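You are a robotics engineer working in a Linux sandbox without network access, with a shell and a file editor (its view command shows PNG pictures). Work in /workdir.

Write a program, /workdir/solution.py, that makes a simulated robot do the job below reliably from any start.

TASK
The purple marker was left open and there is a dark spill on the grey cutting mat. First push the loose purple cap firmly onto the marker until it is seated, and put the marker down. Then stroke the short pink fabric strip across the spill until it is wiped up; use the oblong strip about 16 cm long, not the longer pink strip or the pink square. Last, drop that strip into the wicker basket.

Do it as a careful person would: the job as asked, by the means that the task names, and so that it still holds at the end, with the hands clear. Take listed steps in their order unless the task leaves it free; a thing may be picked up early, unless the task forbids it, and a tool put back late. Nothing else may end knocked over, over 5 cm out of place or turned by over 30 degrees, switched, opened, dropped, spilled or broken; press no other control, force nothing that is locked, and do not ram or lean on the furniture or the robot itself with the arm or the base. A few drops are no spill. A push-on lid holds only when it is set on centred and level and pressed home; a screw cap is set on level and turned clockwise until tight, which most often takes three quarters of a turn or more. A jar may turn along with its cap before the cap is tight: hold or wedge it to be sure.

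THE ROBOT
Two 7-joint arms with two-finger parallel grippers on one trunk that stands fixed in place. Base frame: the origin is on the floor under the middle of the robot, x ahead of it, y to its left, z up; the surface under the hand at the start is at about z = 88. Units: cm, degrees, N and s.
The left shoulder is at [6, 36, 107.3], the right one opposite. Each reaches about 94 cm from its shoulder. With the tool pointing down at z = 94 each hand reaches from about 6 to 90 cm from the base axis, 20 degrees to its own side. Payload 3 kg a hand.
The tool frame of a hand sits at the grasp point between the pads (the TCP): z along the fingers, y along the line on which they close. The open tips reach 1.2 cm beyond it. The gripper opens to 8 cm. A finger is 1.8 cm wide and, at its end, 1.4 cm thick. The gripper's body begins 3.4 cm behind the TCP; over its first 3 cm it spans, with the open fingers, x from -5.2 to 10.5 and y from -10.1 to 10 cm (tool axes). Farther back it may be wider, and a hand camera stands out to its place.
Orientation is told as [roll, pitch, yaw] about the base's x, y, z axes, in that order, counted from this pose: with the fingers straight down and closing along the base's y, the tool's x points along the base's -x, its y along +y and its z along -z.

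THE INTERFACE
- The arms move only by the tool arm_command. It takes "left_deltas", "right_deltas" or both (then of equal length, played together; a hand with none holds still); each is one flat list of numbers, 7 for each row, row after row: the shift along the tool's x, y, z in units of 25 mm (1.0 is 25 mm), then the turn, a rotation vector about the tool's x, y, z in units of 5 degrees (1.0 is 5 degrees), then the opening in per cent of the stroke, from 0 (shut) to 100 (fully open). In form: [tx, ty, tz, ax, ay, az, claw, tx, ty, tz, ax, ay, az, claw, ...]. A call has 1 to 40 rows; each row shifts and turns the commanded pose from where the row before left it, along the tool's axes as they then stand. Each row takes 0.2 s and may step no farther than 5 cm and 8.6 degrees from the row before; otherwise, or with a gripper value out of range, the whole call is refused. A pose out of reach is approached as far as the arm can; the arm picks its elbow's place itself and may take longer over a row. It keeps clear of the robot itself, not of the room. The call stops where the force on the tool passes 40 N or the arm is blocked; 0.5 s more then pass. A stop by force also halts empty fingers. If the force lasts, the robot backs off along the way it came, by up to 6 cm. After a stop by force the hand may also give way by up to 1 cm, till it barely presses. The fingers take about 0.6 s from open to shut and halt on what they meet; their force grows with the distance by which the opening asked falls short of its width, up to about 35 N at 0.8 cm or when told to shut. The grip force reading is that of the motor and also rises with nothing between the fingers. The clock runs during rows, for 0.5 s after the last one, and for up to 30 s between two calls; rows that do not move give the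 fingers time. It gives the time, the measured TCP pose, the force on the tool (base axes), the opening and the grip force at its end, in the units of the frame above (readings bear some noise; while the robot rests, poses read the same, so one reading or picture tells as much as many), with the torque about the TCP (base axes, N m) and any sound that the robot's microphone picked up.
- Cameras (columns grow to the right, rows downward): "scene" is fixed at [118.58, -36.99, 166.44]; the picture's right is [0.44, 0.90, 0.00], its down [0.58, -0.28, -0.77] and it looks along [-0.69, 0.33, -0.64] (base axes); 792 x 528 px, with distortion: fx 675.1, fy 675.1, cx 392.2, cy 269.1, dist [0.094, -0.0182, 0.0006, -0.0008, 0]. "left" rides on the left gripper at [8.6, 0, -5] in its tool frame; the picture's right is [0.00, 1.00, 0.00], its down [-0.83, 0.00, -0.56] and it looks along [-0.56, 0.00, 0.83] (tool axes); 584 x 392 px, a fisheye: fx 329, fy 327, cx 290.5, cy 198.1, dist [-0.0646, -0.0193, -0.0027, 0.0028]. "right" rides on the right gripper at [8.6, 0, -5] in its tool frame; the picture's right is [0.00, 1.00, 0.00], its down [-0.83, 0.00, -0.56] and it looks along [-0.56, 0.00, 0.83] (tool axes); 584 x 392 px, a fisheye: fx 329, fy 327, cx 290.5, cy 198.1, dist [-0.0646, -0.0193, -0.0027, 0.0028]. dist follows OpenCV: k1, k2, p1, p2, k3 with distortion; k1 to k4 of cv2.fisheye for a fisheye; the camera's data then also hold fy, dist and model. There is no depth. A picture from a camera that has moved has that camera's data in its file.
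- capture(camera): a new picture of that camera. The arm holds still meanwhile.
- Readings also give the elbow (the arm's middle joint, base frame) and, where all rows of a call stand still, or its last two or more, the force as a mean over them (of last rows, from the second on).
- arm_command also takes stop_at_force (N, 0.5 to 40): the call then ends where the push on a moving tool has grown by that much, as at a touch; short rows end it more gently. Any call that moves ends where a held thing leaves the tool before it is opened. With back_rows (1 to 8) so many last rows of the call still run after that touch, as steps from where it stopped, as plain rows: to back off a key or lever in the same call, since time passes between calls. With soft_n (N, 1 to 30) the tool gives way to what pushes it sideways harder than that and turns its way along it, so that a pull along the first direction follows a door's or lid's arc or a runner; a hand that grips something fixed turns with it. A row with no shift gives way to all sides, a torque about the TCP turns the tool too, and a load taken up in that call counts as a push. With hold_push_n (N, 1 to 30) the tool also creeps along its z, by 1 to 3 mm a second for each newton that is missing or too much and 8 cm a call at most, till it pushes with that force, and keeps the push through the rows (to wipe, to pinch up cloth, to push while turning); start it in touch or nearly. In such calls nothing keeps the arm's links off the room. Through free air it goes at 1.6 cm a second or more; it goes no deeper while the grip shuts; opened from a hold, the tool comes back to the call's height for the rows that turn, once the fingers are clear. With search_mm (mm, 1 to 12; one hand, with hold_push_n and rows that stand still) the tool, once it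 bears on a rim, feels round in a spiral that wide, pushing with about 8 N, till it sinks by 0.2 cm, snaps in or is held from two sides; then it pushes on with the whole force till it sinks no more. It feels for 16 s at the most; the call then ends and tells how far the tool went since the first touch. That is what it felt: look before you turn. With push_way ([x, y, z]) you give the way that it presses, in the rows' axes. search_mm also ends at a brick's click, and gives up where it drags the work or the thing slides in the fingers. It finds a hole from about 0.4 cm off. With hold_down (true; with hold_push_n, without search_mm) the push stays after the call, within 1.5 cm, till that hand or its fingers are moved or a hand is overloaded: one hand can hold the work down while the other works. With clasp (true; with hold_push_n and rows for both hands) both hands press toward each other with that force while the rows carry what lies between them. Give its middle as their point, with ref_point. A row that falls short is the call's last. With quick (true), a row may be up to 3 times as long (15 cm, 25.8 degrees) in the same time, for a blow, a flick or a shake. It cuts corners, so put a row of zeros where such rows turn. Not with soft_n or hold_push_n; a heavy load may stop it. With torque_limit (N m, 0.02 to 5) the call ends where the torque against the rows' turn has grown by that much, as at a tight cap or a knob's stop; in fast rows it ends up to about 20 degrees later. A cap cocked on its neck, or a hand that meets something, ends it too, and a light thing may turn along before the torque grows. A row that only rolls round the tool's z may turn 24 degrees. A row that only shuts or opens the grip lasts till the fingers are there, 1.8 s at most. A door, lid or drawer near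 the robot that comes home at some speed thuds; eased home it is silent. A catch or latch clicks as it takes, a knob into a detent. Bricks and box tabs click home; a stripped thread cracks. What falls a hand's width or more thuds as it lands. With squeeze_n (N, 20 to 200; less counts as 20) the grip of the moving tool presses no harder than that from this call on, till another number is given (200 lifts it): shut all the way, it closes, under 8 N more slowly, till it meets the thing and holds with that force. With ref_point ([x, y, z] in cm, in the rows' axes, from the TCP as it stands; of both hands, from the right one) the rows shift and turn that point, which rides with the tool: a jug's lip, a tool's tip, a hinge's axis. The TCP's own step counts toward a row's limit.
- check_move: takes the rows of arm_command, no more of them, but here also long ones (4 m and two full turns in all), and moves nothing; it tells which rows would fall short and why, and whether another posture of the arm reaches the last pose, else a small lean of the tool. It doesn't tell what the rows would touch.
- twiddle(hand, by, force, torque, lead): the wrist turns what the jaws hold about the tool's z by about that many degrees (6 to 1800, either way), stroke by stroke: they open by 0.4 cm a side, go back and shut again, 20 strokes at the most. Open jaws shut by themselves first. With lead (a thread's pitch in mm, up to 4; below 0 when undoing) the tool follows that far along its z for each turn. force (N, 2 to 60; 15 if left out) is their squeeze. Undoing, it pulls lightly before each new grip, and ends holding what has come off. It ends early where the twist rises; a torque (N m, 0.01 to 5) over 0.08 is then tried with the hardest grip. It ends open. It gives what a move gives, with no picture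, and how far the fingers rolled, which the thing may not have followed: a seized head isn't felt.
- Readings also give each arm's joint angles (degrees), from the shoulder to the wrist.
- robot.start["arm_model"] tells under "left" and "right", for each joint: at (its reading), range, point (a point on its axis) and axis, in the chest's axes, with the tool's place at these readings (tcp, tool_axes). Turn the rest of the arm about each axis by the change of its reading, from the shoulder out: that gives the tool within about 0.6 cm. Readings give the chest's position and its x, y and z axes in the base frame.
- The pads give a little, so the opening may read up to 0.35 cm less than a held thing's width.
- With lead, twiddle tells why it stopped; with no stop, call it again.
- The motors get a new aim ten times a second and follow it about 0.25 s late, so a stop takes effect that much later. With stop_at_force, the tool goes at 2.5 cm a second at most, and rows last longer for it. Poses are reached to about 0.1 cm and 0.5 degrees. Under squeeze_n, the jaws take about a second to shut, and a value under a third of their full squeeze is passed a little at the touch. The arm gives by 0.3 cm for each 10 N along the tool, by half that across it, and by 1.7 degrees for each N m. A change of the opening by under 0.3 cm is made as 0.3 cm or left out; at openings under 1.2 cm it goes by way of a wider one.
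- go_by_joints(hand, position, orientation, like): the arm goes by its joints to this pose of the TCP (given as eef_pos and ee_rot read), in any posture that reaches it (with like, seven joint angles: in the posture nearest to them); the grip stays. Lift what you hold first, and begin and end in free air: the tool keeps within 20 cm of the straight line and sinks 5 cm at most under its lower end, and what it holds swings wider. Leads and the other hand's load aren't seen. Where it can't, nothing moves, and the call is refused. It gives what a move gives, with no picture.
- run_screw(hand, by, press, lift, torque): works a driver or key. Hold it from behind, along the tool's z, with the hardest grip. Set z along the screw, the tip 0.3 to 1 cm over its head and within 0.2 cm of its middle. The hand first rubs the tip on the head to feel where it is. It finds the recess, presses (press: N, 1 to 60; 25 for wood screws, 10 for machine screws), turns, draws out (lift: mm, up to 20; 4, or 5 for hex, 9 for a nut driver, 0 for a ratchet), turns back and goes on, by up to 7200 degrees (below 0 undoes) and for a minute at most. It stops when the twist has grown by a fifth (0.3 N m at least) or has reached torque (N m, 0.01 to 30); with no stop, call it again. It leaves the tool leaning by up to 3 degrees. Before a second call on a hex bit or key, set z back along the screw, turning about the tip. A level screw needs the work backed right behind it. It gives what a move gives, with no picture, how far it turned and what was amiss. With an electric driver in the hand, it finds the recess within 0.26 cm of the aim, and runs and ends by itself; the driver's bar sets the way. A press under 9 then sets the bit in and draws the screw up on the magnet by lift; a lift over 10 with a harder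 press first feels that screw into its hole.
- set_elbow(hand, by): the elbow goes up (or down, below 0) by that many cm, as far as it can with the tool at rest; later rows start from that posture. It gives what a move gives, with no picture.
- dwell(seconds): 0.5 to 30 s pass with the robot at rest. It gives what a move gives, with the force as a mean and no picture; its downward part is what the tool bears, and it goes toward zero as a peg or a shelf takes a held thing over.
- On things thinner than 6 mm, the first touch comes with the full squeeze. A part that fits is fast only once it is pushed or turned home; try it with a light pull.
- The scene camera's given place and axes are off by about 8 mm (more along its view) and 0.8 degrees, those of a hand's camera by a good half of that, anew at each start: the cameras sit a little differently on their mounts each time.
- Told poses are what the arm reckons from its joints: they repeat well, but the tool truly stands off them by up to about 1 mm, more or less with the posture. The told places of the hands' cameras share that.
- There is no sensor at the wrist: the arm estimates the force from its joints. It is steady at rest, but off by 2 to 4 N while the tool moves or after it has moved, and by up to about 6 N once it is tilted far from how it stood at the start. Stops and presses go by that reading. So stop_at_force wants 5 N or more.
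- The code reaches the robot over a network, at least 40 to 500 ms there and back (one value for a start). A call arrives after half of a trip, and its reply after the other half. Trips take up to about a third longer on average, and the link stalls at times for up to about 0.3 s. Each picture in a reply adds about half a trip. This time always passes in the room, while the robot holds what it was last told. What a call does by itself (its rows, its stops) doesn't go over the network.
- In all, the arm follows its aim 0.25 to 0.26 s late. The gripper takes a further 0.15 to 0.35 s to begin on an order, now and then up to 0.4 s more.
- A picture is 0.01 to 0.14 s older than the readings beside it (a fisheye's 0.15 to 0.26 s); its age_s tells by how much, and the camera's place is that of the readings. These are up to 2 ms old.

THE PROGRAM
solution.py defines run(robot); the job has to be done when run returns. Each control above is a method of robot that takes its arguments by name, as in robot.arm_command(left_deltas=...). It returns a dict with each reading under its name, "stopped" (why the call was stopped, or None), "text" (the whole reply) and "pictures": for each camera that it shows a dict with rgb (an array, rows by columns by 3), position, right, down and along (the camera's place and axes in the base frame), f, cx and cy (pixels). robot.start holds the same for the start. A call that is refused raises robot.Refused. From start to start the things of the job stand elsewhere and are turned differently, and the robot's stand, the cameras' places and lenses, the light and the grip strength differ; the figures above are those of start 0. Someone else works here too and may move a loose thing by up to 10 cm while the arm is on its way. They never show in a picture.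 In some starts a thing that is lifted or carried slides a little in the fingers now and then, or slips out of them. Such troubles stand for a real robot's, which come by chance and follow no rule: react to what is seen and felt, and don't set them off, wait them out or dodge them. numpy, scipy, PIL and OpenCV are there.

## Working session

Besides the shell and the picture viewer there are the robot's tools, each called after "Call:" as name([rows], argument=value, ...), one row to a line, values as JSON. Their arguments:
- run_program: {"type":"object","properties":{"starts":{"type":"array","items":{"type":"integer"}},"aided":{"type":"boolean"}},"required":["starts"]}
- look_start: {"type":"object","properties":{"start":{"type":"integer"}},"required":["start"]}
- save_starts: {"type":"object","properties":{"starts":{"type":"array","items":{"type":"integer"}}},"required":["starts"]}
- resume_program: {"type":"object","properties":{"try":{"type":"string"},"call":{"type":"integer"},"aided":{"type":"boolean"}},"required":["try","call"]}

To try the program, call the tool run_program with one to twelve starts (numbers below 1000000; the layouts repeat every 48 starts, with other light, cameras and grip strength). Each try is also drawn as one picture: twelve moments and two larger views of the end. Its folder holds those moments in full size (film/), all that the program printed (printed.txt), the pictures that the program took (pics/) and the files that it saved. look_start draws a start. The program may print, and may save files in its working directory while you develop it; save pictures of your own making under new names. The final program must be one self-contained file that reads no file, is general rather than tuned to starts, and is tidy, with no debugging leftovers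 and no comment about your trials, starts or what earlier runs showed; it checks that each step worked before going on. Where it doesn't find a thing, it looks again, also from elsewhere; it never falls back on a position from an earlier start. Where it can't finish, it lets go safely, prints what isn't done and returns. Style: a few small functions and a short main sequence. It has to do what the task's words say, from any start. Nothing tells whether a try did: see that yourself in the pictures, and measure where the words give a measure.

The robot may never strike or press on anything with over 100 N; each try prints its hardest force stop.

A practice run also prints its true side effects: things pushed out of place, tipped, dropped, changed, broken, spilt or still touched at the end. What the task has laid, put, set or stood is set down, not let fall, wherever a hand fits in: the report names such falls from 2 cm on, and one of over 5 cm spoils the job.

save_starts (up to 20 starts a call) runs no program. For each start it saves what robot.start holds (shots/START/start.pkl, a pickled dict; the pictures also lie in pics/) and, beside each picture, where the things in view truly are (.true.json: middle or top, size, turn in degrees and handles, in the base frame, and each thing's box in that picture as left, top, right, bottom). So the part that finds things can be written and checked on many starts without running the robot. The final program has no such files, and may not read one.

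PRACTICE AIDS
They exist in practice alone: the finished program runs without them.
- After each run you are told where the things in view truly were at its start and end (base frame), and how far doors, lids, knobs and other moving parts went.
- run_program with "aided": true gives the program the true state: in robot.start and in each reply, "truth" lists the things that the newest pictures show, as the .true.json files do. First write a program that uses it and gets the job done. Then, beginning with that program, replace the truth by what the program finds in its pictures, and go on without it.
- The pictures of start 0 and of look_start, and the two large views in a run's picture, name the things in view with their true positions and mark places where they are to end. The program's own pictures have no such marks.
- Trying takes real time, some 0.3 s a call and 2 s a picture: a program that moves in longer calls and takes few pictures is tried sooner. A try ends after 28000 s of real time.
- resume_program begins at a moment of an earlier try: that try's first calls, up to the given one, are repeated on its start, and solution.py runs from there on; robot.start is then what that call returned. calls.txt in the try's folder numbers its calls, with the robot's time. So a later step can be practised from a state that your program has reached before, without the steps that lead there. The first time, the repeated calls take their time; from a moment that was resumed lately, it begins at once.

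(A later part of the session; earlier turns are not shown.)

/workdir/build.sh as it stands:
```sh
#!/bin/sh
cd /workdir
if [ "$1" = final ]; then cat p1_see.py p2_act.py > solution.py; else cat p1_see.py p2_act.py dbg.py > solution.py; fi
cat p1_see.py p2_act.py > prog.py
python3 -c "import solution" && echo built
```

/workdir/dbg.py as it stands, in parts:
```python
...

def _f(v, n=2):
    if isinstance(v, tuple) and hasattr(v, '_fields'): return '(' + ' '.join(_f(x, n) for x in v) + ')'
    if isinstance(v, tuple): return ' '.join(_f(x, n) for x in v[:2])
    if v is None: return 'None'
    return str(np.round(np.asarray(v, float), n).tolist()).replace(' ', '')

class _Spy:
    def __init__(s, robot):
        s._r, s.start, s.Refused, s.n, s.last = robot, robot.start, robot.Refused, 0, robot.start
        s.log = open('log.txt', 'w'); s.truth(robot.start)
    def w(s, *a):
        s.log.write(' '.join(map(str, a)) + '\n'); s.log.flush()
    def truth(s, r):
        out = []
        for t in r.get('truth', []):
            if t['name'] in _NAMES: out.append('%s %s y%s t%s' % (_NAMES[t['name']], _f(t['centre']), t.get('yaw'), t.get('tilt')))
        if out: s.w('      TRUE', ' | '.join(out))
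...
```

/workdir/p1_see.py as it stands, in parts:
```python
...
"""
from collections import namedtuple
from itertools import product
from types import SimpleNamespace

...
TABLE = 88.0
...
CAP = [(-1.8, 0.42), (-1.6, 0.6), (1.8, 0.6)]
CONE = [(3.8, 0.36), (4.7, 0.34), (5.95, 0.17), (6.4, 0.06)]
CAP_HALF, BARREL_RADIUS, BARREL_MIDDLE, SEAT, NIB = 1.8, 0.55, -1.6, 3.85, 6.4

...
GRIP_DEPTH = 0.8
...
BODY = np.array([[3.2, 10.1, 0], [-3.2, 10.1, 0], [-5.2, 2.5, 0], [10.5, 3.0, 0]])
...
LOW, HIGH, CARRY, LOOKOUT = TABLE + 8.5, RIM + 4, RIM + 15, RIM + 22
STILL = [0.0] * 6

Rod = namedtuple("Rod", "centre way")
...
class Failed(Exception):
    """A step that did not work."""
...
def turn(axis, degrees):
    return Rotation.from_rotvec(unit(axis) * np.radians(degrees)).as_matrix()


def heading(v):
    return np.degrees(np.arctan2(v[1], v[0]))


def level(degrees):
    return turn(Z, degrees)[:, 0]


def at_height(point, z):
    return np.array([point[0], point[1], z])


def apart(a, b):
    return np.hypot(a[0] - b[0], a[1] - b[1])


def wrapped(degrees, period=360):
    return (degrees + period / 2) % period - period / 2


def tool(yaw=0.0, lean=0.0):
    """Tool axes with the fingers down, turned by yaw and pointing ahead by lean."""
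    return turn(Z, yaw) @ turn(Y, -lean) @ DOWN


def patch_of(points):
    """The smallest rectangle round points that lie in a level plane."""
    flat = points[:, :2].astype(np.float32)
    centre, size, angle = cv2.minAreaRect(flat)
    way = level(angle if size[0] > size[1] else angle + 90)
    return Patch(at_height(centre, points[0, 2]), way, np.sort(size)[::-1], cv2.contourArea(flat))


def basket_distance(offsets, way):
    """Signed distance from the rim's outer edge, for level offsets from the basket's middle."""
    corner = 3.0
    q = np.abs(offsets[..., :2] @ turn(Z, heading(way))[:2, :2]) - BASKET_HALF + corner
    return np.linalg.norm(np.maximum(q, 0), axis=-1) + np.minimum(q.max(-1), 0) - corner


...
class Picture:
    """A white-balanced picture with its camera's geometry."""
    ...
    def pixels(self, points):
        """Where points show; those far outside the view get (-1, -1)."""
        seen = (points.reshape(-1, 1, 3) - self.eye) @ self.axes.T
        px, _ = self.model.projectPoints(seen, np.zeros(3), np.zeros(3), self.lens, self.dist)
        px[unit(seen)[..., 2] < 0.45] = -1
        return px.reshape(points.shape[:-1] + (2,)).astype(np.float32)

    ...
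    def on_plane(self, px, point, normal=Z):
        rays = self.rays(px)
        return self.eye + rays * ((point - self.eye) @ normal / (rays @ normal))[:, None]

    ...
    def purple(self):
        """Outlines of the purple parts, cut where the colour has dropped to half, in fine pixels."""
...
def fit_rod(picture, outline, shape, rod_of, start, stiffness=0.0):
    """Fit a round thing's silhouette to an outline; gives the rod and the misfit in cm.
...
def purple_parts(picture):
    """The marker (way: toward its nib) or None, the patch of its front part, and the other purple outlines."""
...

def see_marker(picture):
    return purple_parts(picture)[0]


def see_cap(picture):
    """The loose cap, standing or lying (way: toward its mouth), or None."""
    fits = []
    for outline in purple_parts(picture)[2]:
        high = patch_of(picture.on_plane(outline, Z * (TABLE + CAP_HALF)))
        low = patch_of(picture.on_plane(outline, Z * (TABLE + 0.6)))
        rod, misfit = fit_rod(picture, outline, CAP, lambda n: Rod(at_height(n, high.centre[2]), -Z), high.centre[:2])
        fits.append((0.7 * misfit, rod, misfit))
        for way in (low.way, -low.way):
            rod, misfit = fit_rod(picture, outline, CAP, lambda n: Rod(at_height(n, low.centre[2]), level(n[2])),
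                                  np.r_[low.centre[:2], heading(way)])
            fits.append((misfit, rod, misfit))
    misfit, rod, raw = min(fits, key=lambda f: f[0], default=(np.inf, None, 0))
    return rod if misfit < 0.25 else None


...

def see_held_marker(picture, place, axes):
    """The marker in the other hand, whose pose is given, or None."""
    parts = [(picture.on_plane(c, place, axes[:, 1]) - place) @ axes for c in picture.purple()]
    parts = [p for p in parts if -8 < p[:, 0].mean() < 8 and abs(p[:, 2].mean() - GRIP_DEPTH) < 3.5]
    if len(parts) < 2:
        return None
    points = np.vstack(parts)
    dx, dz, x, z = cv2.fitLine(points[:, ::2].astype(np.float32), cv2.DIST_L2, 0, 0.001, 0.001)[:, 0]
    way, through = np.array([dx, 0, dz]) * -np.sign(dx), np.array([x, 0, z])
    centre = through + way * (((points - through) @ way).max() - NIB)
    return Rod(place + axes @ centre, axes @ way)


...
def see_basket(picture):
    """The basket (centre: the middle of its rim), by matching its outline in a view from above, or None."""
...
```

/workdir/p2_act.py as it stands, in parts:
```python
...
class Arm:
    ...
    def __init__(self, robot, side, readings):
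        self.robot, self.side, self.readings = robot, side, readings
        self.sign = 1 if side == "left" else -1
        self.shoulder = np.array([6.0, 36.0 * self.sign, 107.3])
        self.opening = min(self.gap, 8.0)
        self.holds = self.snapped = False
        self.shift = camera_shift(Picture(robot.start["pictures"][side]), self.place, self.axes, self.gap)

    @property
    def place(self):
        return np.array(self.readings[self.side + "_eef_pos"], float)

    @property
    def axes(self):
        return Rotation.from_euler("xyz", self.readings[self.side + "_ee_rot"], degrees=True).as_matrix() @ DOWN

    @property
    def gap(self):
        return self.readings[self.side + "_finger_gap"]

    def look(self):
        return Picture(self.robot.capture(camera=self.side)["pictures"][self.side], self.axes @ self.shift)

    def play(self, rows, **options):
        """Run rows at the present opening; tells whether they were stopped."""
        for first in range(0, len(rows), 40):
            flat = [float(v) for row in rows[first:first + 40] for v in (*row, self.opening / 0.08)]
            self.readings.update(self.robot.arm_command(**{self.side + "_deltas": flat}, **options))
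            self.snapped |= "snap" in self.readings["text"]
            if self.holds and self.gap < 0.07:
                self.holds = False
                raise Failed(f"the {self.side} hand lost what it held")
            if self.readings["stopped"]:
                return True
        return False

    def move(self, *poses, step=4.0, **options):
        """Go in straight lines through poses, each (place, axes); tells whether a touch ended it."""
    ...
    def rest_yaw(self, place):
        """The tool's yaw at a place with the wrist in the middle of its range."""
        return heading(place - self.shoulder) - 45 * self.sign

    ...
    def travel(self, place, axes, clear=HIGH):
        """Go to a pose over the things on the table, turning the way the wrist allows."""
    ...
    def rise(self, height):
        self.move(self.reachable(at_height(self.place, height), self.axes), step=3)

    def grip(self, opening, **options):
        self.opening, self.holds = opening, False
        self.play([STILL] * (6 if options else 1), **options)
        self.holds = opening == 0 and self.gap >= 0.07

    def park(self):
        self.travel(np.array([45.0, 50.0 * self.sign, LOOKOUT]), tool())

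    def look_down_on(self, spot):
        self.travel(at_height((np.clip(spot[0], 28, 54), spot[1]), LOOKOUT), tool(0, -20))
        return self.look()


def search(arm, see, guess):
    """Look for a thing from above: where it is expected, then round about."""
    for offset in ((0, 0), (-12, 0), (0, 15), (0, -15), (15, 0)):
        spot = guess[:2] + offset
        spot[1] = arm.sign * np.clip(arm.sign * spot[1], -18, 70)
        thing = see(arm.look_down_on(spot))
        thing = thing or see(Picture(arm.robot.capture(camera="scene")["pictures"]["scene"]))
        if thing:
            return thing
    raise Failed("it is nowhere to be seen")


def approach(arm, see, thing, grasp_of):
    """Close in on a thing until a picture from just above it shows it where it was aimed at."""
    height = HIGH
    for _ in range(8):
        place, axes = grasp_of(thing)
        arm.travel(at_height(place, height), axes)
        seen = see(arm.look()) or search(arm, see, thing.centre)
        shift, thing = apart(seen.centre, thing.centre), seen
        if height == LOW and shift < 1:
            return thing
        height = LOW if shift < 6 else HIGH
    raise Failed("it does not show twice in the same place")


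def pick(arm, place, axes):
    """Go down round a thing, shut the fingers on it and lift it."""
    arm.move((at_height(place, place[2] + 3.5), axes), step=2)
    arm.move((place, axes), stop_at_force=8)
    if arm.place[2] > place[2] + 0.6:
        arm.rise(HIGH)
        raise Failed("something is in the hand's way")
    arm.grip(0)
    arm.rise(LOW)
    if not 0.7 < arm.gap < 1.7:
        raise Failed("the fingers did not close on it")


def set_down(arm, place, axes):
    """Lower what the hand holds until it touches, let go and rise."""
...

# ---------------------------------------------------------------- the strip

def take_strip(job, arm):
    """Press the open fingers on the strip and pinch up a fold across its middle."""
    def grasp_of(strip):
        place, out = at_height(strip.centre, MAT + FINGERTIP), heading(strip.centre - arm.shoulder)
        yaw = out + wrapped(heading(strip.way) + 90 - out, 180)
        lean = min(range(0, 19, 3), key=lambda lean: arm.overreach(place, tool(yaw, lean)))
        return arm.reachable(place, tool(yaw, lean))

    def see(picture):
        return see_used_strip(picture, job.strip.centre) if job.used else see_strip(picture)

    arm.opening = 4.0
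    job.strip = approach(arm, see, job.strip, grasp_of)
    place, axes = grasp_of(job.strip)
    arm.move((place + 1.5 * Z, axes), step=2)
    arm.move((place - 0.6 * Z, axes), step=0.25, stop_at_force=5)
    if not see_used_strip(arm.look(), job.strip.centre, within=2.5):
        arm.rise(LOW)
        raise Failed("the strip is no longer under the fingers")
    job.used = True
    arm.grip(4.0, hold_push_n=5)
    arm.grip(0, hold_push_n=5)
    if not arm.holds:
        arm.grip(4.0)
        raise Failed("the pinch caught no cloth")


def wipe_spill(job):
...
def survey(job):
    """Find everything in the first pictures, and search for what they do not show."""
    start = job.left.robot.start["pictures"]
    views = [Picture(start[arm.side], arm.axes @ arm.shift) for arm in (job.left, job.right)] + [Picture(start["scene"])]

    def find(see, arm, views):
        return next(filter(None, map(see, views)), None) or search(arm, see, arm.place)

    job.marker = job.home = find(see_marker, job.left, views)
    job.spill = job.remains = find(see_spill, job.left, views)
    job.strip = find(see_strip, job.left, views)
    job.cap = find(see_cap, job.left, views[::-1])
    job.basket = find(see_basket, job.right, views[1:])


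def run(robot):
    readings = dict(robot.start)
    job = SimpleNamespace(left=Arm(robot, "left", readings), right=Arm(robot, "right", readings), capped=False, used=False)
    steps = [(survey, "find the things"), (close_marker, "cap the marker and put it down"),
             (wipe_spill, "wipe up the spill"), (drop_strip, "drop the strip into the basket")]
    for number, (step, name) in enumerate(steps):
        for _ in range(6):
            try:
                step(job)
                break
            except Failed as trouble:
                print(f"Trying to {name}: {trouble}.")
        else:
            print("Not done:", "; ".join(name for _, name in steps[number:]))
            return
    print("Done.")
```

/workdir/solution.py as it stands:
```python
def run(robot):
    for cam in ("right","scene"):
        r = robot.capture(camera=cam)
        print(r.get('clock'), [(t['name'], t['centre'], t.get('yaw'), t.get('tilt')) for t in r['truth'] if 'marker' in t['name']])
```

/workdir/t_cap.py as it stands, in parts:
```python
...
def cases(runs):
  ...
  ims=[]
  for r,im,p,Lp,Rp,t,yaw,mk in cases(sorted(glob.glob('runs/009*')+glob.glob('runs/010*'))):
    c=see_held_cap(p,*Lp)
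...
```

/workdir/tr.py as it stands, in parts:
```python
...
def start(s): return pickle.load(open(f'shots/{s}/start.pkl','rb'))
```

```bash
cd /workdir && for r in 010_start29 010_start1 010_start2 010_start4; do echo == $r; grep -v '^      #' runs/$r/log.txt | grep -E 'take_strip( |>grip)|^!!' | sed -e 's/stopped in row \([0-9]*\) ([a-z]* hand): the force on the tool changed.*/TOUCH\1/' -e 's/ q \[[^]]*\]//' | cut -c1-330; done
```

```text
== 010_start29
!! front [3.89261675 1.42700243] 7.571522058771477
40 t64.0 L wipe_spill>take_strip rows 3  [75.39,19.33,91.07] [0.0,-0.3,-4.5] F [-0.4,0.0,-0.1] gap 4.0 2.98 gf 0.1 
41 t66.1 L wipe_spill>take_strip rows 9 {'stop_at_force': 5} [75.4,19.34,89.61] [0.0,-0.3,-4.5] F [-0.2,0.0,0.4] gap 4.0 2.98 gf 0.0 TOUCH8
43 t67.2 L wipe_spill>take_strip>grip rows 6 {'hold_push_n': 5} [75.44,19.32,89.65] [0.0,-0.3,-4.5] F [0.0,0.3,-0.3] gap 4.0 2.98 gf 0.0 stops so far: 1, the hardest at 40 N; stopped in row 2 (left hand): the force on the tool passed its limit at 40 N (the readings are from after the stop); the commanded pose is now the mea
44 t69.6 L wipe_spill>take_strip>grip rows 6 {'hold_push_n': 5} [75.49,19.31,89.63] [0.0,-0.4,-4.5] F [-1.4,0.4,5.5] gap 0.0 2.98 gf 35.1 stops so far: 1, the hardest at 40 N
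45 t71.3 L wipe_spill>take_strip>grip rows 1  [75.5,19.31,89.64] [0.0,-0.3,-4.5] F [0.2,0.7,-0.6] gap 3.99 2.98 gf 0.1 stops so far: 1, the hardest at 40 N
!! Trying to wipe up the spill: the pinch caught no cloth.
51 t75.9 L wipe_spill>take_strip rows 3  [75.52,19.36,90.96] [0.0,0.0,-4.0] F [-0.2,0.2,0.0] gap 4.0 2.98 gf 0.1 stops so far: 1, the hardest at 40 N
52 t78.1 L wipe_spill>take_strip rows 9 {'stop_at_force': 5} [75.56,19.35,89.64] [0.0,0.1,-4.5] F [-1.0,0.6,1.5] gap 4.0 2.98 gf 0.0 stops so far: 1, the hardest at 40 N; TOUCH8
54 t80.1 L wipe_spill>take_strip>grip rows 6 {'hold_push_n': 5} [75.57,19.35,89.63] [0.0,0.0,-4.5] F [-2.0,0.9,4.3] gap 4.0 2.98 gf 0.0 stops so far: 1, the hardest at 40 N
55 t86.6 L wipe_spill>take_strip>grip rows 6 {'hold_push_n': 5} [75.56,19.34,89.63] [-0.1,-0.2,-4.6] F [0.0,0.8,4.3] gap 0.2 2.98 gf 5.5 stops so far: 1, the hardest at 40 N
74 t131.1 R drop_strip>take_strip rows 13  [62.2,18.77,90.98] [-0.3,0.0,124.1] F [-0.9,1.0,1.4] gap 4.0 3.98 gf 0.0 stops so far: 1, the hardest at 40 N
75 t133.4 R drop_strip>take_strip rows 9 {'stop_at_force': 5} [62.24,18.82,89.65] [-0.2,0.0,123.8] F [0.8,0.9,3.4] gap 4.0 3.98 gf 0.1 stops so far: 1, the hardest at 40 N; TOUCH8
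77 t135.4 R drop_strip>take_strip>grip rows 6 {'hold_push_n': 5} [62.24,18.81,89.64] [-0.2,0.0,123.8] F [0.9,1.1,5.1] gap 4.0 3.98 gf 0.1 stops so far: 1, the hardest at 40 N
78 t141.9 R drop_strip>take_strip>grip rows 6 {'hold_push_n': 5} [62.21,18.8,89.64] [-0.1,0.0,123.8] F [0.4,1.4,4.9] gap 4.0 0.25 gf 7.3 stops so far: 1, the hardest at 40 N
!! Done.
== 010_start1
!! front [3.827106   1.44877124] 7.640904217480193
40 t83.4 L wipe_spill>take_strip rows 3  [78.64,10.48,91.06] [-0.2,0.2,-5.7] F [-0.7,1.2,1.1] gap 3.99 3.04 gf 0.1 
41 t86.2 L wipe_spill>take_strip rows 9 {'stop_at_force': 5} [78.81,10.48,89.59] [-0.1,0.2,-5.2] F [0.1,0.2,1.1] gap 3.99 3.04 gf 0.1 TOUCH9
43 t89.2 L wipe_spill>take_strip>grip rows 6 {'hold_push_n': 5} [78.82,10.47,89.58] [-0.1,0.1,-5.2] F [-0.9,0.7,4.1] gap 3.99 3.04 gf 0.0 
44 t96.2 L wipe_spill>take_strip>grip rows 6 {'hold_push_n': 5} [78.82,10.5,89.58] [0.0,-0.4,-5.1] F [1.4,-0.4,5.2] gap 0.2 3.04 gf 3.3 
63 t149.1 R drop_strip>take_strip rows 11  [65.92,12.28,90.88] [0.0,0.1,49.2] F [-0.9,0.2,0.5] gap 4.03 4.03 gf 0.1 
64 t151.6 R drop_strip>take_strip rows 8 {'stop_at_force': 5} [65.98,12.26,89.64] [0.0,0.1,49.2] F [-1.0,-0.3,1.3] gap 4.03 4.03 gf 0.0 TOUCH8
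66 t154.6 R drop_strip>take_strip>grip rows 6 {'hold_push_n': 5} [66.0,12.27,89.63] [-0.1,0.0,49.2] F [-2.4,-1.7,5.4] gap 4.03 4.03 gf 0.1 
67 t161.6 R drop_strip>take_strip>grip rows 6 {'hold_push_n': 5} [65.99,12.29,89.64] [-0.2,0.0,49.2] F [-2.2,-1.6,5.2] gap 4.03 0.2 gf 4.5 
!! Done.
== 010_start2
!! front [3.78677154 1.43487239] 7.560632083140114
40 t78.4 L wipe_spill>take_strip rows 3  [79.33,17.35,90.87] [-0.1,0.0,2.5] F [-1.3,1.7,-0.2] gap 3.99 3.0 gf 0.0 
41 t81.0 L wipe_spill>take_strip rows 8 {'stop_at_force': 5} [79.36,17.33,89.65] [0.0,-0.1,2.6] F [0.0,-0.4,-1.2] gap 3.99 3.0 gf 0.0 TOUCH8
43 t83.7 L wipe_spill>take_strip>grip rows 6 {'hold_push_n': 5} [79.41,17.31,89.64] [0.0,-0.2,2.6] F [-2.3,0.2,4.4] gap 3.99 3.0 gf 0.1 
44 t90.7 L wipe_spill>take_strip>grip rows 6 {'hold_push_n': 5} [79.41,17.24,89.65] [0.1,-0.4,2.8] F [-0.8,-0.1,4.8] gap 0.21 3.0 gf 2.8 
63 t141.4 R drop_strip>take_strip rows 3  [65.98,13.99,90.99] [-0.3,0.4,38.2] F [-2.1,0.4,2.4] gap 4.01 4.01 gf 0.1 
64 t144.2 R drop_strip>take_strip rows 9 {'stop_at_force': 5} [65.99,14.02,89.59] [-0.3,-0.1,38.1] F [0.9,-1.1,0.3] gap 4.01 4.01 gf 0.0 TOUCH9
66 t146.9 R drop_strip>take_strip>grip rows 6 {'hold_push_n': 5} [66.01,14.02,89.58] [-0.2,-0.3,37.6] F [-1.1,-1.7,4.3] gap 4.01 4.01 gf 0.0 
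67 t153.8 R drop_strip>take_strip>grip rows 6 {'hold_push_n': 5} [65.98,14.03,89.58] [0.0,-0.5,37.6] F [-1.0,0.6,4.9] gap 4.01 0.21 gf 3.5 
!! Done.
== 010_start4
!! front [3.93038011 1.43393922] 7.664044109696873
40 t75.7 L wipe_spill>take_strip rows 3  [75.99,21.59,91.02] [0.0,-0.3,2.5] F [-1.8,0.2,1.5] gap 4.0 2.99 gf 0.1 
41 t78.1 L wipe_spill>take_strip rows 9 {'stop_at_force': 5} [75.9,21.58,89.66] [0.0,-0.2,2.5] F [-0.3,-0.3,1.0] gap 4.0 2.99 gf 0.1 TOUCH8
43 t80.3 L wipe_spill>take_strip>grip rows 6 {'hold_push_n': 5} [75.92,21.57,89.65] [0.0,-0.3,2.5] F [-1.3,0.3,4.1] gap 4.0 2.99 gf 0.0 
44 t87.0 L wipe_spill>take_strip>grip rows 6 {'hold_push_n': 5} [75.97,21.6,89.63] [0.2,0.0,2.5] F [0.1,1.1,5.0] gap 0.2 2.99 gf 5.7 
63 t136.1 R drop_strip>take_strip rows 13  [62.1,17.51,91.02] [0.4,0.1,26.3] F [0.6,-0.7,0.3] gap 4.0 4.0 gf 0.2 
64 t138.3 R drop_strip>take_strip rows 9 {'stop_at_force': 5} [62.09,17.54,89.68] [-0.1,-0.1,26.5] F [1.2,-0.4,2.3] gap 4.0 4.0 gf 0.2 TOUCH7
66 t140.5 R drop_strip>take_strip>grip rows 6 {'hold_push_n': 5} [62.1,17.55,89.67] [-0.2,-0.1,26.5] F [0.5,-1.2,5.1] gap 4.0 4.0 gf 0.3 
67 t147.2 R drop_strip>take_strip>grip rows 6 {'hold_push_n': 5} [62.12,17.57,89.66] [0.0,-0.2,26.4] F [-0.2,-1.6,4.6] gap 4.0 0.22 gf 4.3 
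!! Done.
```

```bash
cd /workdir && cp p1_see.py p1_old.py && cp p2_act.py p2_old.py && python3 - <<'E'
s=open('p1_see.py').read()
a=s.index('def see_cap(picture):'); b=s.index('def see_held_marker')
s=s[:a]+'''def shows_mouth(picture, cap):
    """Whether the end that the cap's way points to is a dark hole."""
    def brightness(points):
        return cv2.remap(picture.value, picture.pixels(points[None]), None, cv2.INTER_LINEAR)

    end = cap.centre + np.outer(np.linspace(CAP_HALF - 0.4, CAP_HALF + 0.2, 13), cap.way)
    return brightness(end).min() < 0.45 * np.median(brightness(end - CAP_HALF * cap.way))


def see_cap(picture):
    """The loose cap, standing or lying (way: toward its mouth), or None."""
    fits = []
    for outline in purple_parts(picture)[2]:
        high, low = (patch_of(picture.on_plane(outline, Z * (TABLE + up))) for up in (CAP_HALF, CAP_RADIUS))
        standing, misfit = fit_rod(picture, outline, CAP, lambda n: Rod(at_height(n, high.centre[2]), -Z),
                                   high.centre[:2])
        fits.append((0.7 * misfit, standing))
        lying, misfit = fit_rod(picture, outline, CAP, lambda n: Rod(at_height(n, low.centre[2]), level(n[2])),
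                                np.r_[low.centre[:2], heading(low.way)])
        near = Rod(lying.centre, lying.way * np.sign(lying.way @ (picture.eye - lying.centre)))
        fits.append((misfit, near if shows_mouth(picture, near) else Rod(near.centre, -near.way)))
    misfit, cap = min(fits, key=lambda fit: fit[0], default=(np.inf, None))
    return cap if misfit < 0.25 else None


def see_held_cap(picture, place, axes, expected):
    """The cap between the fingers of the hand that took the picture, or None. Like expected, it is in tool axes."""
    def distance(outline):
        return np.linalg.norm((picture.on_plane(outline, place, axes[:, 2] - axes[:, 0]).mean(0) - place) @ axes)

    def rod_of(slid):
        centre = expected.centre + slid[0] * np.cross(Y, expected.way) + slid[1] * expected.way
        return Rod(place + axes @ centre, axes @ turn(Y, slid[2]) @ expected.way)

    outline = min(picture.purple(), key=distance, default=None)
    if outline is None or distance(outline) > 3:
        return None
    cap, misfit = fit_rod(picture, outline, CAP, rod_of, np.zeros(3), [0.5, 0.02, 0.025])
    return Rod((cap.centre - place) @ axes, cap.way @ axes) if misfit < 0.12 else None


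'''+s[b:]
s=s.replace('CAP_HALF, BARREL_RADIUS, BARREL_MIDDLE, SEAT, NIB = 1.8, 0.55, -1.6, 3.85, 6.4','CAP_HALF, CAP_RADIUS = 1.8, 0.6\nBARREL_RADIUS, BARREL_MIDDLE, SEAT, NIB = 0.55, -1.6, 3.85, 6.4')
s=s.replace('CONE = [(3.8, 0.36), (4.7, 0.34), (5.95, 0.17), (6.4, 0.06)]\n','')
open('p1_see.py','w').write(s)
E
cat p1_see.py p2_act.py > prog.py; cat > t_cap3.py <<'E'
from t_cap import *
import prog
C=list(cases(sorted(glob.glob('runs/009*')+glob.glob('runs/010*'))))
for r,im,p,Lp,Rp,t,yaw,mk in C:
    c=see_held_cap(p,*Lp,Rod(1.1*Z,Z)); print(r,c.centre-(t-Lp[0])@Lp[1],c.way)
def load(f):
    d=json.load(open(f[:-3]+'json')); d['rgb']=cv2.imread(f)[...,::-1]; return Picture(d)
for f in sorted(glob.glob('runs/010_start20/pics/*left.png'))[:6]:
    p=load(f); c=see_cap(p); print(f,c)
    if c and c.way[2]==0:
        for s in (1,-1):
            end = c.centre + np.outer(np.linspace(CAP_HALF - 0.4, CAP_HALF + 0.2, 13), s*c.way)
            b=lambda q: cv2.remap(p.value, p.pixels(q[None]), None, cv2.INTER_LINEAR)[0]
            print(b(end).round(), np.median(b(end-1.8*s*c.way)))
# misfit of the marker's own parts taken as a cap
old=prog.purple_parts
for f in sorted(glob.glob('runs/010_start[123]/pics/00[024]_left.png')+glob.glob('runs/010_start[123]/pics/000_scene.png')):
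    p=load(f); out=[]
    for o in p.purple():
        high, low = (patch_of(p.on_plane(o, Z * (TABLE + up))) for up in (CAP_HALF, CAP_RADIUS))
        if not 1<low.size[0]<10: continue
        m1=fit_rod(p, o, CAP, lambda n: Rod(at_height(n, high.centre[2]), -Z),high.centre[:2])[1]
        m2=fit_rod(p, o, CAP, lambda n: Rod(at_height(n, low.centre[2]), level(n[2])),np.r_[low.centre[:2], heading(low.way)])[1]
        out.append('%s st%.2f ly%.2f'%(low.size.round(1),m1,m2))
    print(f[9:],out)
E
python3 t_cap3.py
```

```text
runs/009_start0 [ 0.11 -0.05  0.04] [ 0. -0.  1.]
runs/009_start13 [ 0.   -0.06  0.04] [-0. -0.  1.]
runs/009_start13 [ 0.05 -0.11  0.04] [-0.01  0.    1.  ]
runs/010_start1 [0.19 0.08 0.06] [-0.02 -0.    1.  ]
runs/010_start2 [0.18 0.02 0.03] [-0.03 -0.    1.  ]
runs/010_start29 [ 0.01 -0.01  0.04] [0. 0. 1.]
runs/010_start3 [ 0.28 -0.01 -0.02] [-0.06 -0.    1.  ]
runs/010_start4 [ 0.09 -0.05  0.09] [-0.01  0.    1.  ]
runs/010_start5 [ 0.04 -0.    0.08] [-0.01  0.    1.  ]
runs/010_start6 [-0.03 -0.06  0.04] [-0.01 -0.    1.  ]
runs/010_start6 [ 0.01 -0.04 -0.  ] [-0.01 -0.    1.  ]
runs/010_start20/pics/000_left.png None
runs/010_start20/pics/002_left.png Rod(centre=array([38.  , -2.12, 89.8 ]), way=array([-0., -0., -1.]))
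runs/010_start20/pics/004_left.png Rod(centre=array([38.01, -2.28, 89.8 ]), way=array([-0., -0., -1.]))
runs/010_start20/pics/013_left.png Rod(centre=array([40.19, -3.41, 88.6 ]), way=array([-0.99,  0.15,  0.  ]))
[149. 145. 135. 116.  95.  75.  62.  54.  51.  50.  50.  49.  57.] 139.8814
[148. 148. 146. 145. 145. 146. 146. 145. 143. 138. 137. 136. 144.] 140.2913
runs/010_start20/pics/015_left.png Rod(centre=array([40.28, -3.46, 88.6 ]), way=array([-0.99,  0.16,  0.  ]))
[142. 128. 107.  80.  55.  40.  36.  34.  33.  33.  35.  40.  45.] 145.60815
[141. 142. 143. 143. 143. 143. 144. 145. 145. 143. 141. 137. 133.] 146.40256
runs/010_start20/pics/022_left.png Rod(centre=array([40.16, -3.36, 88.6 ]), way=array([-0.99,  0.16,  0.  ]))
[131. 129. 125. 118. 105.  87.  68.  52.  47.  44.  45.  53.  71.] 132.71051
[130. 131. 130. 130. 130. 130. 129. 126. 123. 124. 128. 137. 146.] 133.36691
start1/pics/000_left.png ['[2.4 0.7] st1.26 ly0.62', '[2.  0.8] st0.63 ly0.90']
start1/pics/000_scene.png ['[7.  1.8] st1.58 ly1.05', '[1.7 1.2] st0.88 ly0.69', '[5.8 1.3] st0.16 ly0.13']
start1/pics/002_left.png ['[2.1 0.8] st0.93 ly0.86', '[7.3 1.3] st1.31 ly1.25', '[2.6 1.3] st0.06 ly0.61']
start2/pics/000_left.png ['[2.1 0.8] st0.45 ly0.95', '[7.  1.2] st1.78 ly1.10', '[1.6 1. ] st0.10 ly0.90']
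start2/pics/000_scene.png ['[2.1 1.2] st0.79 ly0.65', '[7.  1.7] st1.36 ly0.91', '[5.5 1.1] st0.18 ly0.10']
start2/pics/002_left.png ['[2.1 0.9] st1.09 ly0.85', '[7.3 1.4] st1.15 ly1.07', '[3.4 1.3] st0.06 ly0.31']
start3/pics/000_left.png ['[2.3 0.8] st0.42 ly0.84', '[6.7 1.2] st1.67 ly1.02']
start3/pics/000_scene.png ['[2.4 0.8] st0.61 ly0.75', '[7.2 1.2] st0.78 ly0.80', '[4.6 1.2] st0.10 ly0.08']
start3/pics/002_left.png ['[2.3 0.9] st0.93 ly0.79', '[7.4 1.4] st1.36 ly1.30', '[2.7 1.3] st0.04 ly0.52']
start3/pics/004_left.png ['[2.2 0.9] st1.20 ly0.74', '[7.7 1.6] st1.13 ly1.10', '[3.9 1.5] st0.03 ly0.12']
```

```bash
cd /workdir && python3 - <<'E'
s=open('p1_see.py').read()
s=s.replace('''def see_marker(picture):
    return purple_parts(picture)[0]
''','''def see_marker(picture):
    return purple_parts(picture)[0]


def see_fit(picture):
    """How the cap sits on the lying marker, by its length: "off", "seated" or "loose"; None if it is not seen."""
    marker, front, _ = purple_parts(picture)
    if not marker:
        return None
    spare = (front.centre - marker.centre) @ marker.way + front.size[0] / 2 - SEAT - 2 * CAP_HALF
    print("spare", spare)
    return "off" if spare < -0.4 else "seated" if spare < 0.45 else "loose"
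''')
open('p1_see.py','w').write(s)

s=open('p2_act.py').read()
a=s.index('def search(arm'); b=s.index('# ---------------------------------------------------------------- the strip')
s=s[:a]+'''def search(arm, see, guess):
    """Look for a thing from above: where it is expected, then round about."""
    for offset in ((0, 0), (-12, 0), (0, 20), (0, -20), (15, 0), (0, 40), (0, -40)):
        spot = guess[:2] + offset
        spot[1] = arm.sign * np.clip(arm.sign * spot[1], -18, 70)
        thing = see(arm.look_down_on(spot)) or see(arm.look_from_afar())
        if thing:
            return thing
    raise Failed("it is nowhere to be seen")


def approach(arm, see, thing, grasp_of):
    """Close in on a thing until a picture from just above it shows it where it was aimed at."""
    height = HIGH
    for _ in range(8):
        place, axes = grasp_of(thing)
        arm.travel(at_height(place, height), axes)
        thing = see(arm.look()) or search(arm, see, thing.centre)
        shift = apart(grasp_of(thing)[0], place)
        if height == LOW and shift < 0.9:
            return thing
        height = LOW if shift < 6 else HIGH
    raise Failed("it does not show twice in the same place")


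def reach_down(arm, place, axes):
    """Bring the empty hand straight down to a pose at the table, feeling for what may be in its way."""
    arm.travel(at_height(place, LOW), axes)
    arm.move((place + 3.5 * Z, axes), step=2)
    arm.move((place, axes), stop_at_force=8)
    if arm.place[2] > place[2] + 0.6:
        arm.rise(HIGH)
        raise Failed("something is in the hand's way")


def pick(arm, place, axes):
    """Shut the fingers round the cap or the marker and lift it."""
    reach_down(arm, place, axes)
    arm.grip(0)
    caught = 0.7 < arm.gap < 1.7
    if not caught:
        arm.grip(3.0)
    arm.rise(LOW)
    if not caught:
        raise Failed("the fingers did not close on it")
    arm.origin = place, axes


def set_down(arm, place, axes):
    """Lower what the hand holds until it touches, let go and rise."""
    arm.travel(place + 3 * Z, axes)
    arm.move((place, axes), stop_at_force=6)
    arm.grip(3.0)
    arm.rise(LOW + 2)


def find_basket(job):
    for _ in range(3):
        guess = job.basket.centre
        job.basket = see_basket(job.right.look_down_on(guess)) or search(job.right, see_basket, guess)
        if apart(job.basket.centre, guess) < 6:
            return


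def crowding(basket, place, yaw):
    """How much too near to the basket the body of a hand comes that points down at a place."""
    corners = place + np.vstack([BODY, BODY * [1, -1, 1]]) @ tool(yaw).T
    return max(0.0, 1.5 - basket_distance(corners - basket.centre, basket.way).min())


def grasp_across(arm, basket, place, yaw, lean=0.0):
    """The pose for a lying rod. Where wrist or basket forbid the yaw, the hand comes askew and turns the rod."""
    def cost(twist):
        out_of_range = abs(wrapped(yaw + twist - arm.rest_yaw(place))) > 145
        swing = abs(wrapped(yaw + twist - heading(-arm.axes[:, 0])))
        return out_of_range, 40 * crowding(basket, place, yaw + twist) + abs(twist) + 0.3 * swing

    twist = min(range(-60, 61, 5), key=cost)
    arm.opening = 3.0 + abs(twist) / 15
    return place, tool(yaw + twist, lean)


# ---------------------------------------------------------------- the marker

def take_cap(job):
    """Take a standing cap by its top, a lying one across, with its mouth toward the hand's camera."""
    arm = job.left

    def grasp_of(cap):
        if cap.way[2]:
            return at_height(cap.centre, TABLE + 2 * CAP_HALF - 0.7), tool()
        return grasp_across(arm, job.basket, at_height(cap.centre - 0.7 * cap.way, TABLE + 1.45), heading(-cap.way), -15)

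    arm.opening = 3.0
    job.right.make_way(job.cap.centre)
    job.cap = approach(arm, see_cap, job.cap, grasp_of)
    place, axes = grasp_of(job.cap)
    pick(arm, place, axes)
    way = Z if job.cap.way[2] else level(heading(axes[:, 0])) @ axes
    job.held_cap = Rod(((job.cap.centre - place) @ axes) * [1, 0, 1], way)


def take_marker(job):
    """Take the marker at its middle, unless the right hand has it."""
    arm = job.right

    def grasp_of(marker):
        return grasp_across(arm, job.basket, at_height(marker.centre, MARKER_GRIP), heading(marker.way))

    if not arm.holds:
        job.left.travel(WAITING, tool())
        find_basket(job)
        job.marker = approach(arm, see_marker, job.marker, grasp_of)
        pick(arm, *grasp_of(job.marker))


def lay_marker(job, spot, yaw):
    """Lay the marker down and see how the cap sits on it."""
    job.left.travel(WAITING, tool())
    job.marker = Rod(spot, level(yaw))
    set_down(job.right, at_height(spot, MARKER_GRIP), tool(yaw))
    job.fit = see_fit(job.right.look()) or search(job.right, see_fit, spot)


def put_marker_back(job):
    """Lay the marker where it was found, a little back to leave room for the cap, and clear of the basket."""
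    yaw = heading(job.home.way)
    spots = [job.home.centre + turn(Z, yaw) @ [-2, aside, 0] for aside in range(10)]
    lay_marker(job, min(spots, key=lambda spot: crowding(job.basket, spot, yaw)), yaw)


def facing(marker, across, cap, standoff):
    """The left hand's pose that holds the cap's mouth in line with the marker, so far ahead of its nib."""
    axes = np.column_stack([across, np.cross(across, marker.way), -marker.way])
    pitch = np.degrees(np.arctan2(cap.way[0], cap.way[2]))
    axes = turn(marker.way, -pitch / 4) @ axes @ turn(Y, -pitch)
    return marker.centre + marker.way * (NIB + standoff + CAP_HALF) - axes @ cap.centre, axes


def line_up(job):
    """Hold cap and marker out toward each other and see how they sit in the fingers."""
    left, right = job.left, job.right
    left.travel(WAITING, tool())
    right.travel(MEETING, tool(70, 25))
    marker, upright = Rod(right.place + GRIP_DEPTH * right.axes[:, 2], -right.axes[:, 0]), Rod(1.1 * Z, Z)
    left.move(facing(marker, right.axes[:, 1], upright, 12))
    left.move(facing(marker, right.axes[:, 1], upright, 4), step=2)
    picture = left.look()
    cap = see_held_cap(picture, left.place, left.axes, job.held_cap)
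    seen = see_held_marker(picture, right.place, right.axes)
    if not seen or np.linalg.norm(seen.centre - marker.centre) > 1.8 or seen.way @ marker.way < 0.95:
        put_marker_back(job)
        raise Failed("the marker does not sit well in the fingers")
    if not cap:
        left.travel(WAITING, tool())
        set_down(left, *left.origin)
        raise Failed("the cap does not sit well in the fingers")
    return cap, seen


def push_cap_on(job):
    """Slip the cap over the nib in the air and push until it snaps."""
    cap, marker = line_up(job)
    left, across = job.left, job.right.axes[:, 1]
    left.snapped = False
    left.move(facing(marker, across, cap, 4), facing(marker, across, cap, 0.7), step=1.5)
    left.move(facing(marker, across, cap, SEAT - NIB - 0.5), step=0.4, stop_at_force=5)
    over_nib = (left.place - facing(marker, across, cap, -1.3)[0]) @ marker.way < 0
    if not left.snapped:
        left.play([STILL] * 3, hold_push_n=PUSH, search_mm=3, push_way=cap.way.tolist())
    if left.snapped or over_nib:
        job.fit = "seated" if left.snapped else "loose"
        left.grip(3.0)
        left.move((left.place - 5 * left.axes[:, 2], left.axes), step=2)
    left.move((left.place + 9 * marker.way, left.axes), step=3)
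    if job.fit == "off":
        raise Failed("the cap did not go over the nib")


def press_cap_home(job):
    """Where the grip is too weak to take the push: press the lying marker end to end between both shut hands."""
    left, right = job.left, job.right
    take_marker(job)
    lay_marker(job, job.home.centre + 18 * Y, 80)
    if job.fit == "off":
        raise Failed("the cap came off")
    marker = see_marker(right.look()) or job.marker
    for arm, along, yaw in ((right, -NIB - 1.6, 0), (left, NIB + 4, 180)):
        arm.opening = 0
        reach_down(arm, at_height(marker.centre + along * marker.way, MARKER_GRIP), tool(heading(marker.way) - yaw))
    left.move((left.place - 4 * marker.way, left.axes), step=0.4, stop_at_force=5)
    left.play([STILL] * 15, hold_push_n=30, push_way=[-1.0, 0.0, 0.0])
    left.move((left.place + 2 * marker.way, left.axes), (left.place + 2 * marker.way + 8 * Z, left.axes), step=2)
    right.move((right.place - marker.way, right.axes), (right.place - marker.way + 8 * Z, right.axes), step=2)
    job.fit = "seated"


def close_marker(job):
    if job.fit == "off":
        if not job.left.holds:
            take_cap(job)
        take_marker(job)
        push_cap_on(job)
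    if job.fit == "loose":
        press_cap_home(job)
    take_marker(job)
    put_marker_back(job)
    if job.fit != "seated":
        raise Failed(f"the cap is {job.fit}")


'''+s[b:]
s=s.replace('''        self.holds = self.snapped = False
''','''        self.snapped, self.origin = False, None
''')
s=s.replace('''    def look(self):
        return Picture(self.robot.capture(camera=self.side)["pictures"][self.side], self.axes @ self.shift)
''','''    @property
    def holds(self):
        return self.opening == 0 and 0.07 < self.gap < 2

    def look(self):
        return Picture(self.robot.capture(camera=self.side)["pictures"][self.side], self.axes @ self.shift)

    def look_from_afar(self):
        return Picture(self.robot.capture(camera="scene")["pictures"]["scene"])
''')
s=s.replace('''            self.readings.update(self.robot.arm_command(''','''            held = self.holds
            self.readings.update(self.robot.arm_command(''')
s=s.replace('''            if self.holds and self.gap < 0.07:
                self.holds = False
''','''            if held and not self.holds:
''')
s=s.replace('''        self.opening, self.holds = opening, False
        self.play([STILL] * (6 if options else 1), **options)
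        self.holds = opening == 0 and self.gap >= 0.07
''','''        self.opening = opening
        self.play([STILL] * (6 if options else 1), **options)
''')
s=s.replace('''    def look_down_on(self, spot):''','''    def make_way(self, spot):
        if apart(self.place, spot) < 40 and self.place[2] < LOOKOUT - 1:
            self.park()

    def look_down_on(self, spot):''')
s=s.replace('capped=False, used=False','fit="off", used=False')
s=s.replace('''    job.cap = find(see_cap, job.left, views[::-1])''','''    job.cap = Rod(find(see_cap, job.left, views[::-1]).centre, -Z)''')
s=s.replace('except Failed as trouble','except (Failed, robot.Refused) as trouble')
open('p2_act.py','w').write(s)
s=open('p1_see.py').read()
s=s.replace('''STILL = [0.0] * 6
''','''MARKER_GRIP = TABLE + BARREL_RADIUS + GRIP_DEPTH

# Where the right hand holds the marker out, and where the left one waits meanwhile.
MEETING, WAITING = np.array([52.0, 10.0, HIGH]), np.array([50.0, 50.0, HIGH])
PUSH = 27
STILL = [0.0] * 6
''')
open('p1_see.py','w').write(s)
E
grep -n "facing" p2_act.py | head; ./build.sh; sed -n 8,16p runs/010_start20/calls.txt
```

```text
241:def facing(marker, across, cap, standoff):
255:    left.move(facing(marker, right.axes[:, 1], upright, 12))
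256:    left.move(facing(marker, right.axes[:, 1], upright, 4), step=2)
275:    left.move(facing(marker, across, cap, 4), facing(marker, across, cap, 0.7), step=1.5)
276:    left.move(facing(marker, across, cap, SEAT - NIB - 0.5), step=0.4, stop_at_force=5)
277:    over_nib = (left.place - facing(marker, across, cap, -1.3)[0]) @ marker.way < 0
built
8 10.1 s arm_command
9 10.9 s arm_command
10 12.4 s arm_command
11 12.5 s capture
12 13.7 s arm_command
13 13.8 s capture
14 15.0 s arm_command
15 17.0 s arm_command
16 18.4 s arm_command
```

```bash
cd /workdir && python3 - <<'E'
s=open('p2_act.py').read()
a=s.index('    if not seen or np.linalg.norm(seen.centre'); b=s.index('    return cap, seen')
s=s[:a]+'''    if not (cap and seen) or np.linalg.norm(seen.centre - marker.centre) > 1.8 or seen.way @ marker.way < 0.95:
        give_back(job)
        raise Failed("cap and marker do not both sit well in the fingers")
'''+s[b:]
s=s.replace('''def find_basket(job):''','''def give_back(job):
    """Put what the hands hold back where it was taken from, and take the hands out of the way."""
    job.left.travel(WAITING, tool())
    for arm in (job.right, job.left):
        if arm.holds:
            set_down(arm, *arm.origin)
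        arm.park()


def find_basket(job):''')
s=s.replace('''        raise Failed("the pinch caught no cloth")
''','''        raise Failed("the pinch caught no cloth")
    arm.origin = place, axes
''')
s=s.replace('''            print("Not done:", "; ".join(name for _, name in steps[number:]))
            return''','''            print("Not done:", "; ".join(name for _, name in steps[number:]))
            with suppress(Failed, robot.Refused):
                give_back(job)
            return''')
open('p2_act.py','w').write(s)
s=open('p1_see.py').read()
s=s.replace('from collections import namedtuple\n','from collections import namedtuple\nfrom contextlib import suppress\n')
open('p1_see.py','w').write(s)
s=open('dbg.py').read()
s=s.replace('''        s.log = open('log.txt', 'w'); s.truth(robot.start)
''','''        s.log = open('log.txt', 'w'); s.truth(robot.start)
        if 'scene' not in (robot.start.get('pictures') or {}) or 'left_eef_pos' not in robot.start:
            s.start = dict(robot.arm_command(left_deltas=[0, 0, -1.5, 0, 0, 0, 100.] * 4, right_deltas=[0, 0, 0, 0, 0, 0, 100.] * 4)); s.last = s.start
            s.start['pictures'] = {c: robot.capture(camera=c)['pictures'][c] for c in ('left', 'right', 'scene')}
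''')
s=s.replace('''def _f(v, n=2):
''','''def _f(v, n=2):
    if isinstance(v, str): return v
''')
open('dbg.py','w').write(s)
E
./build.sh
```

```text
built
```

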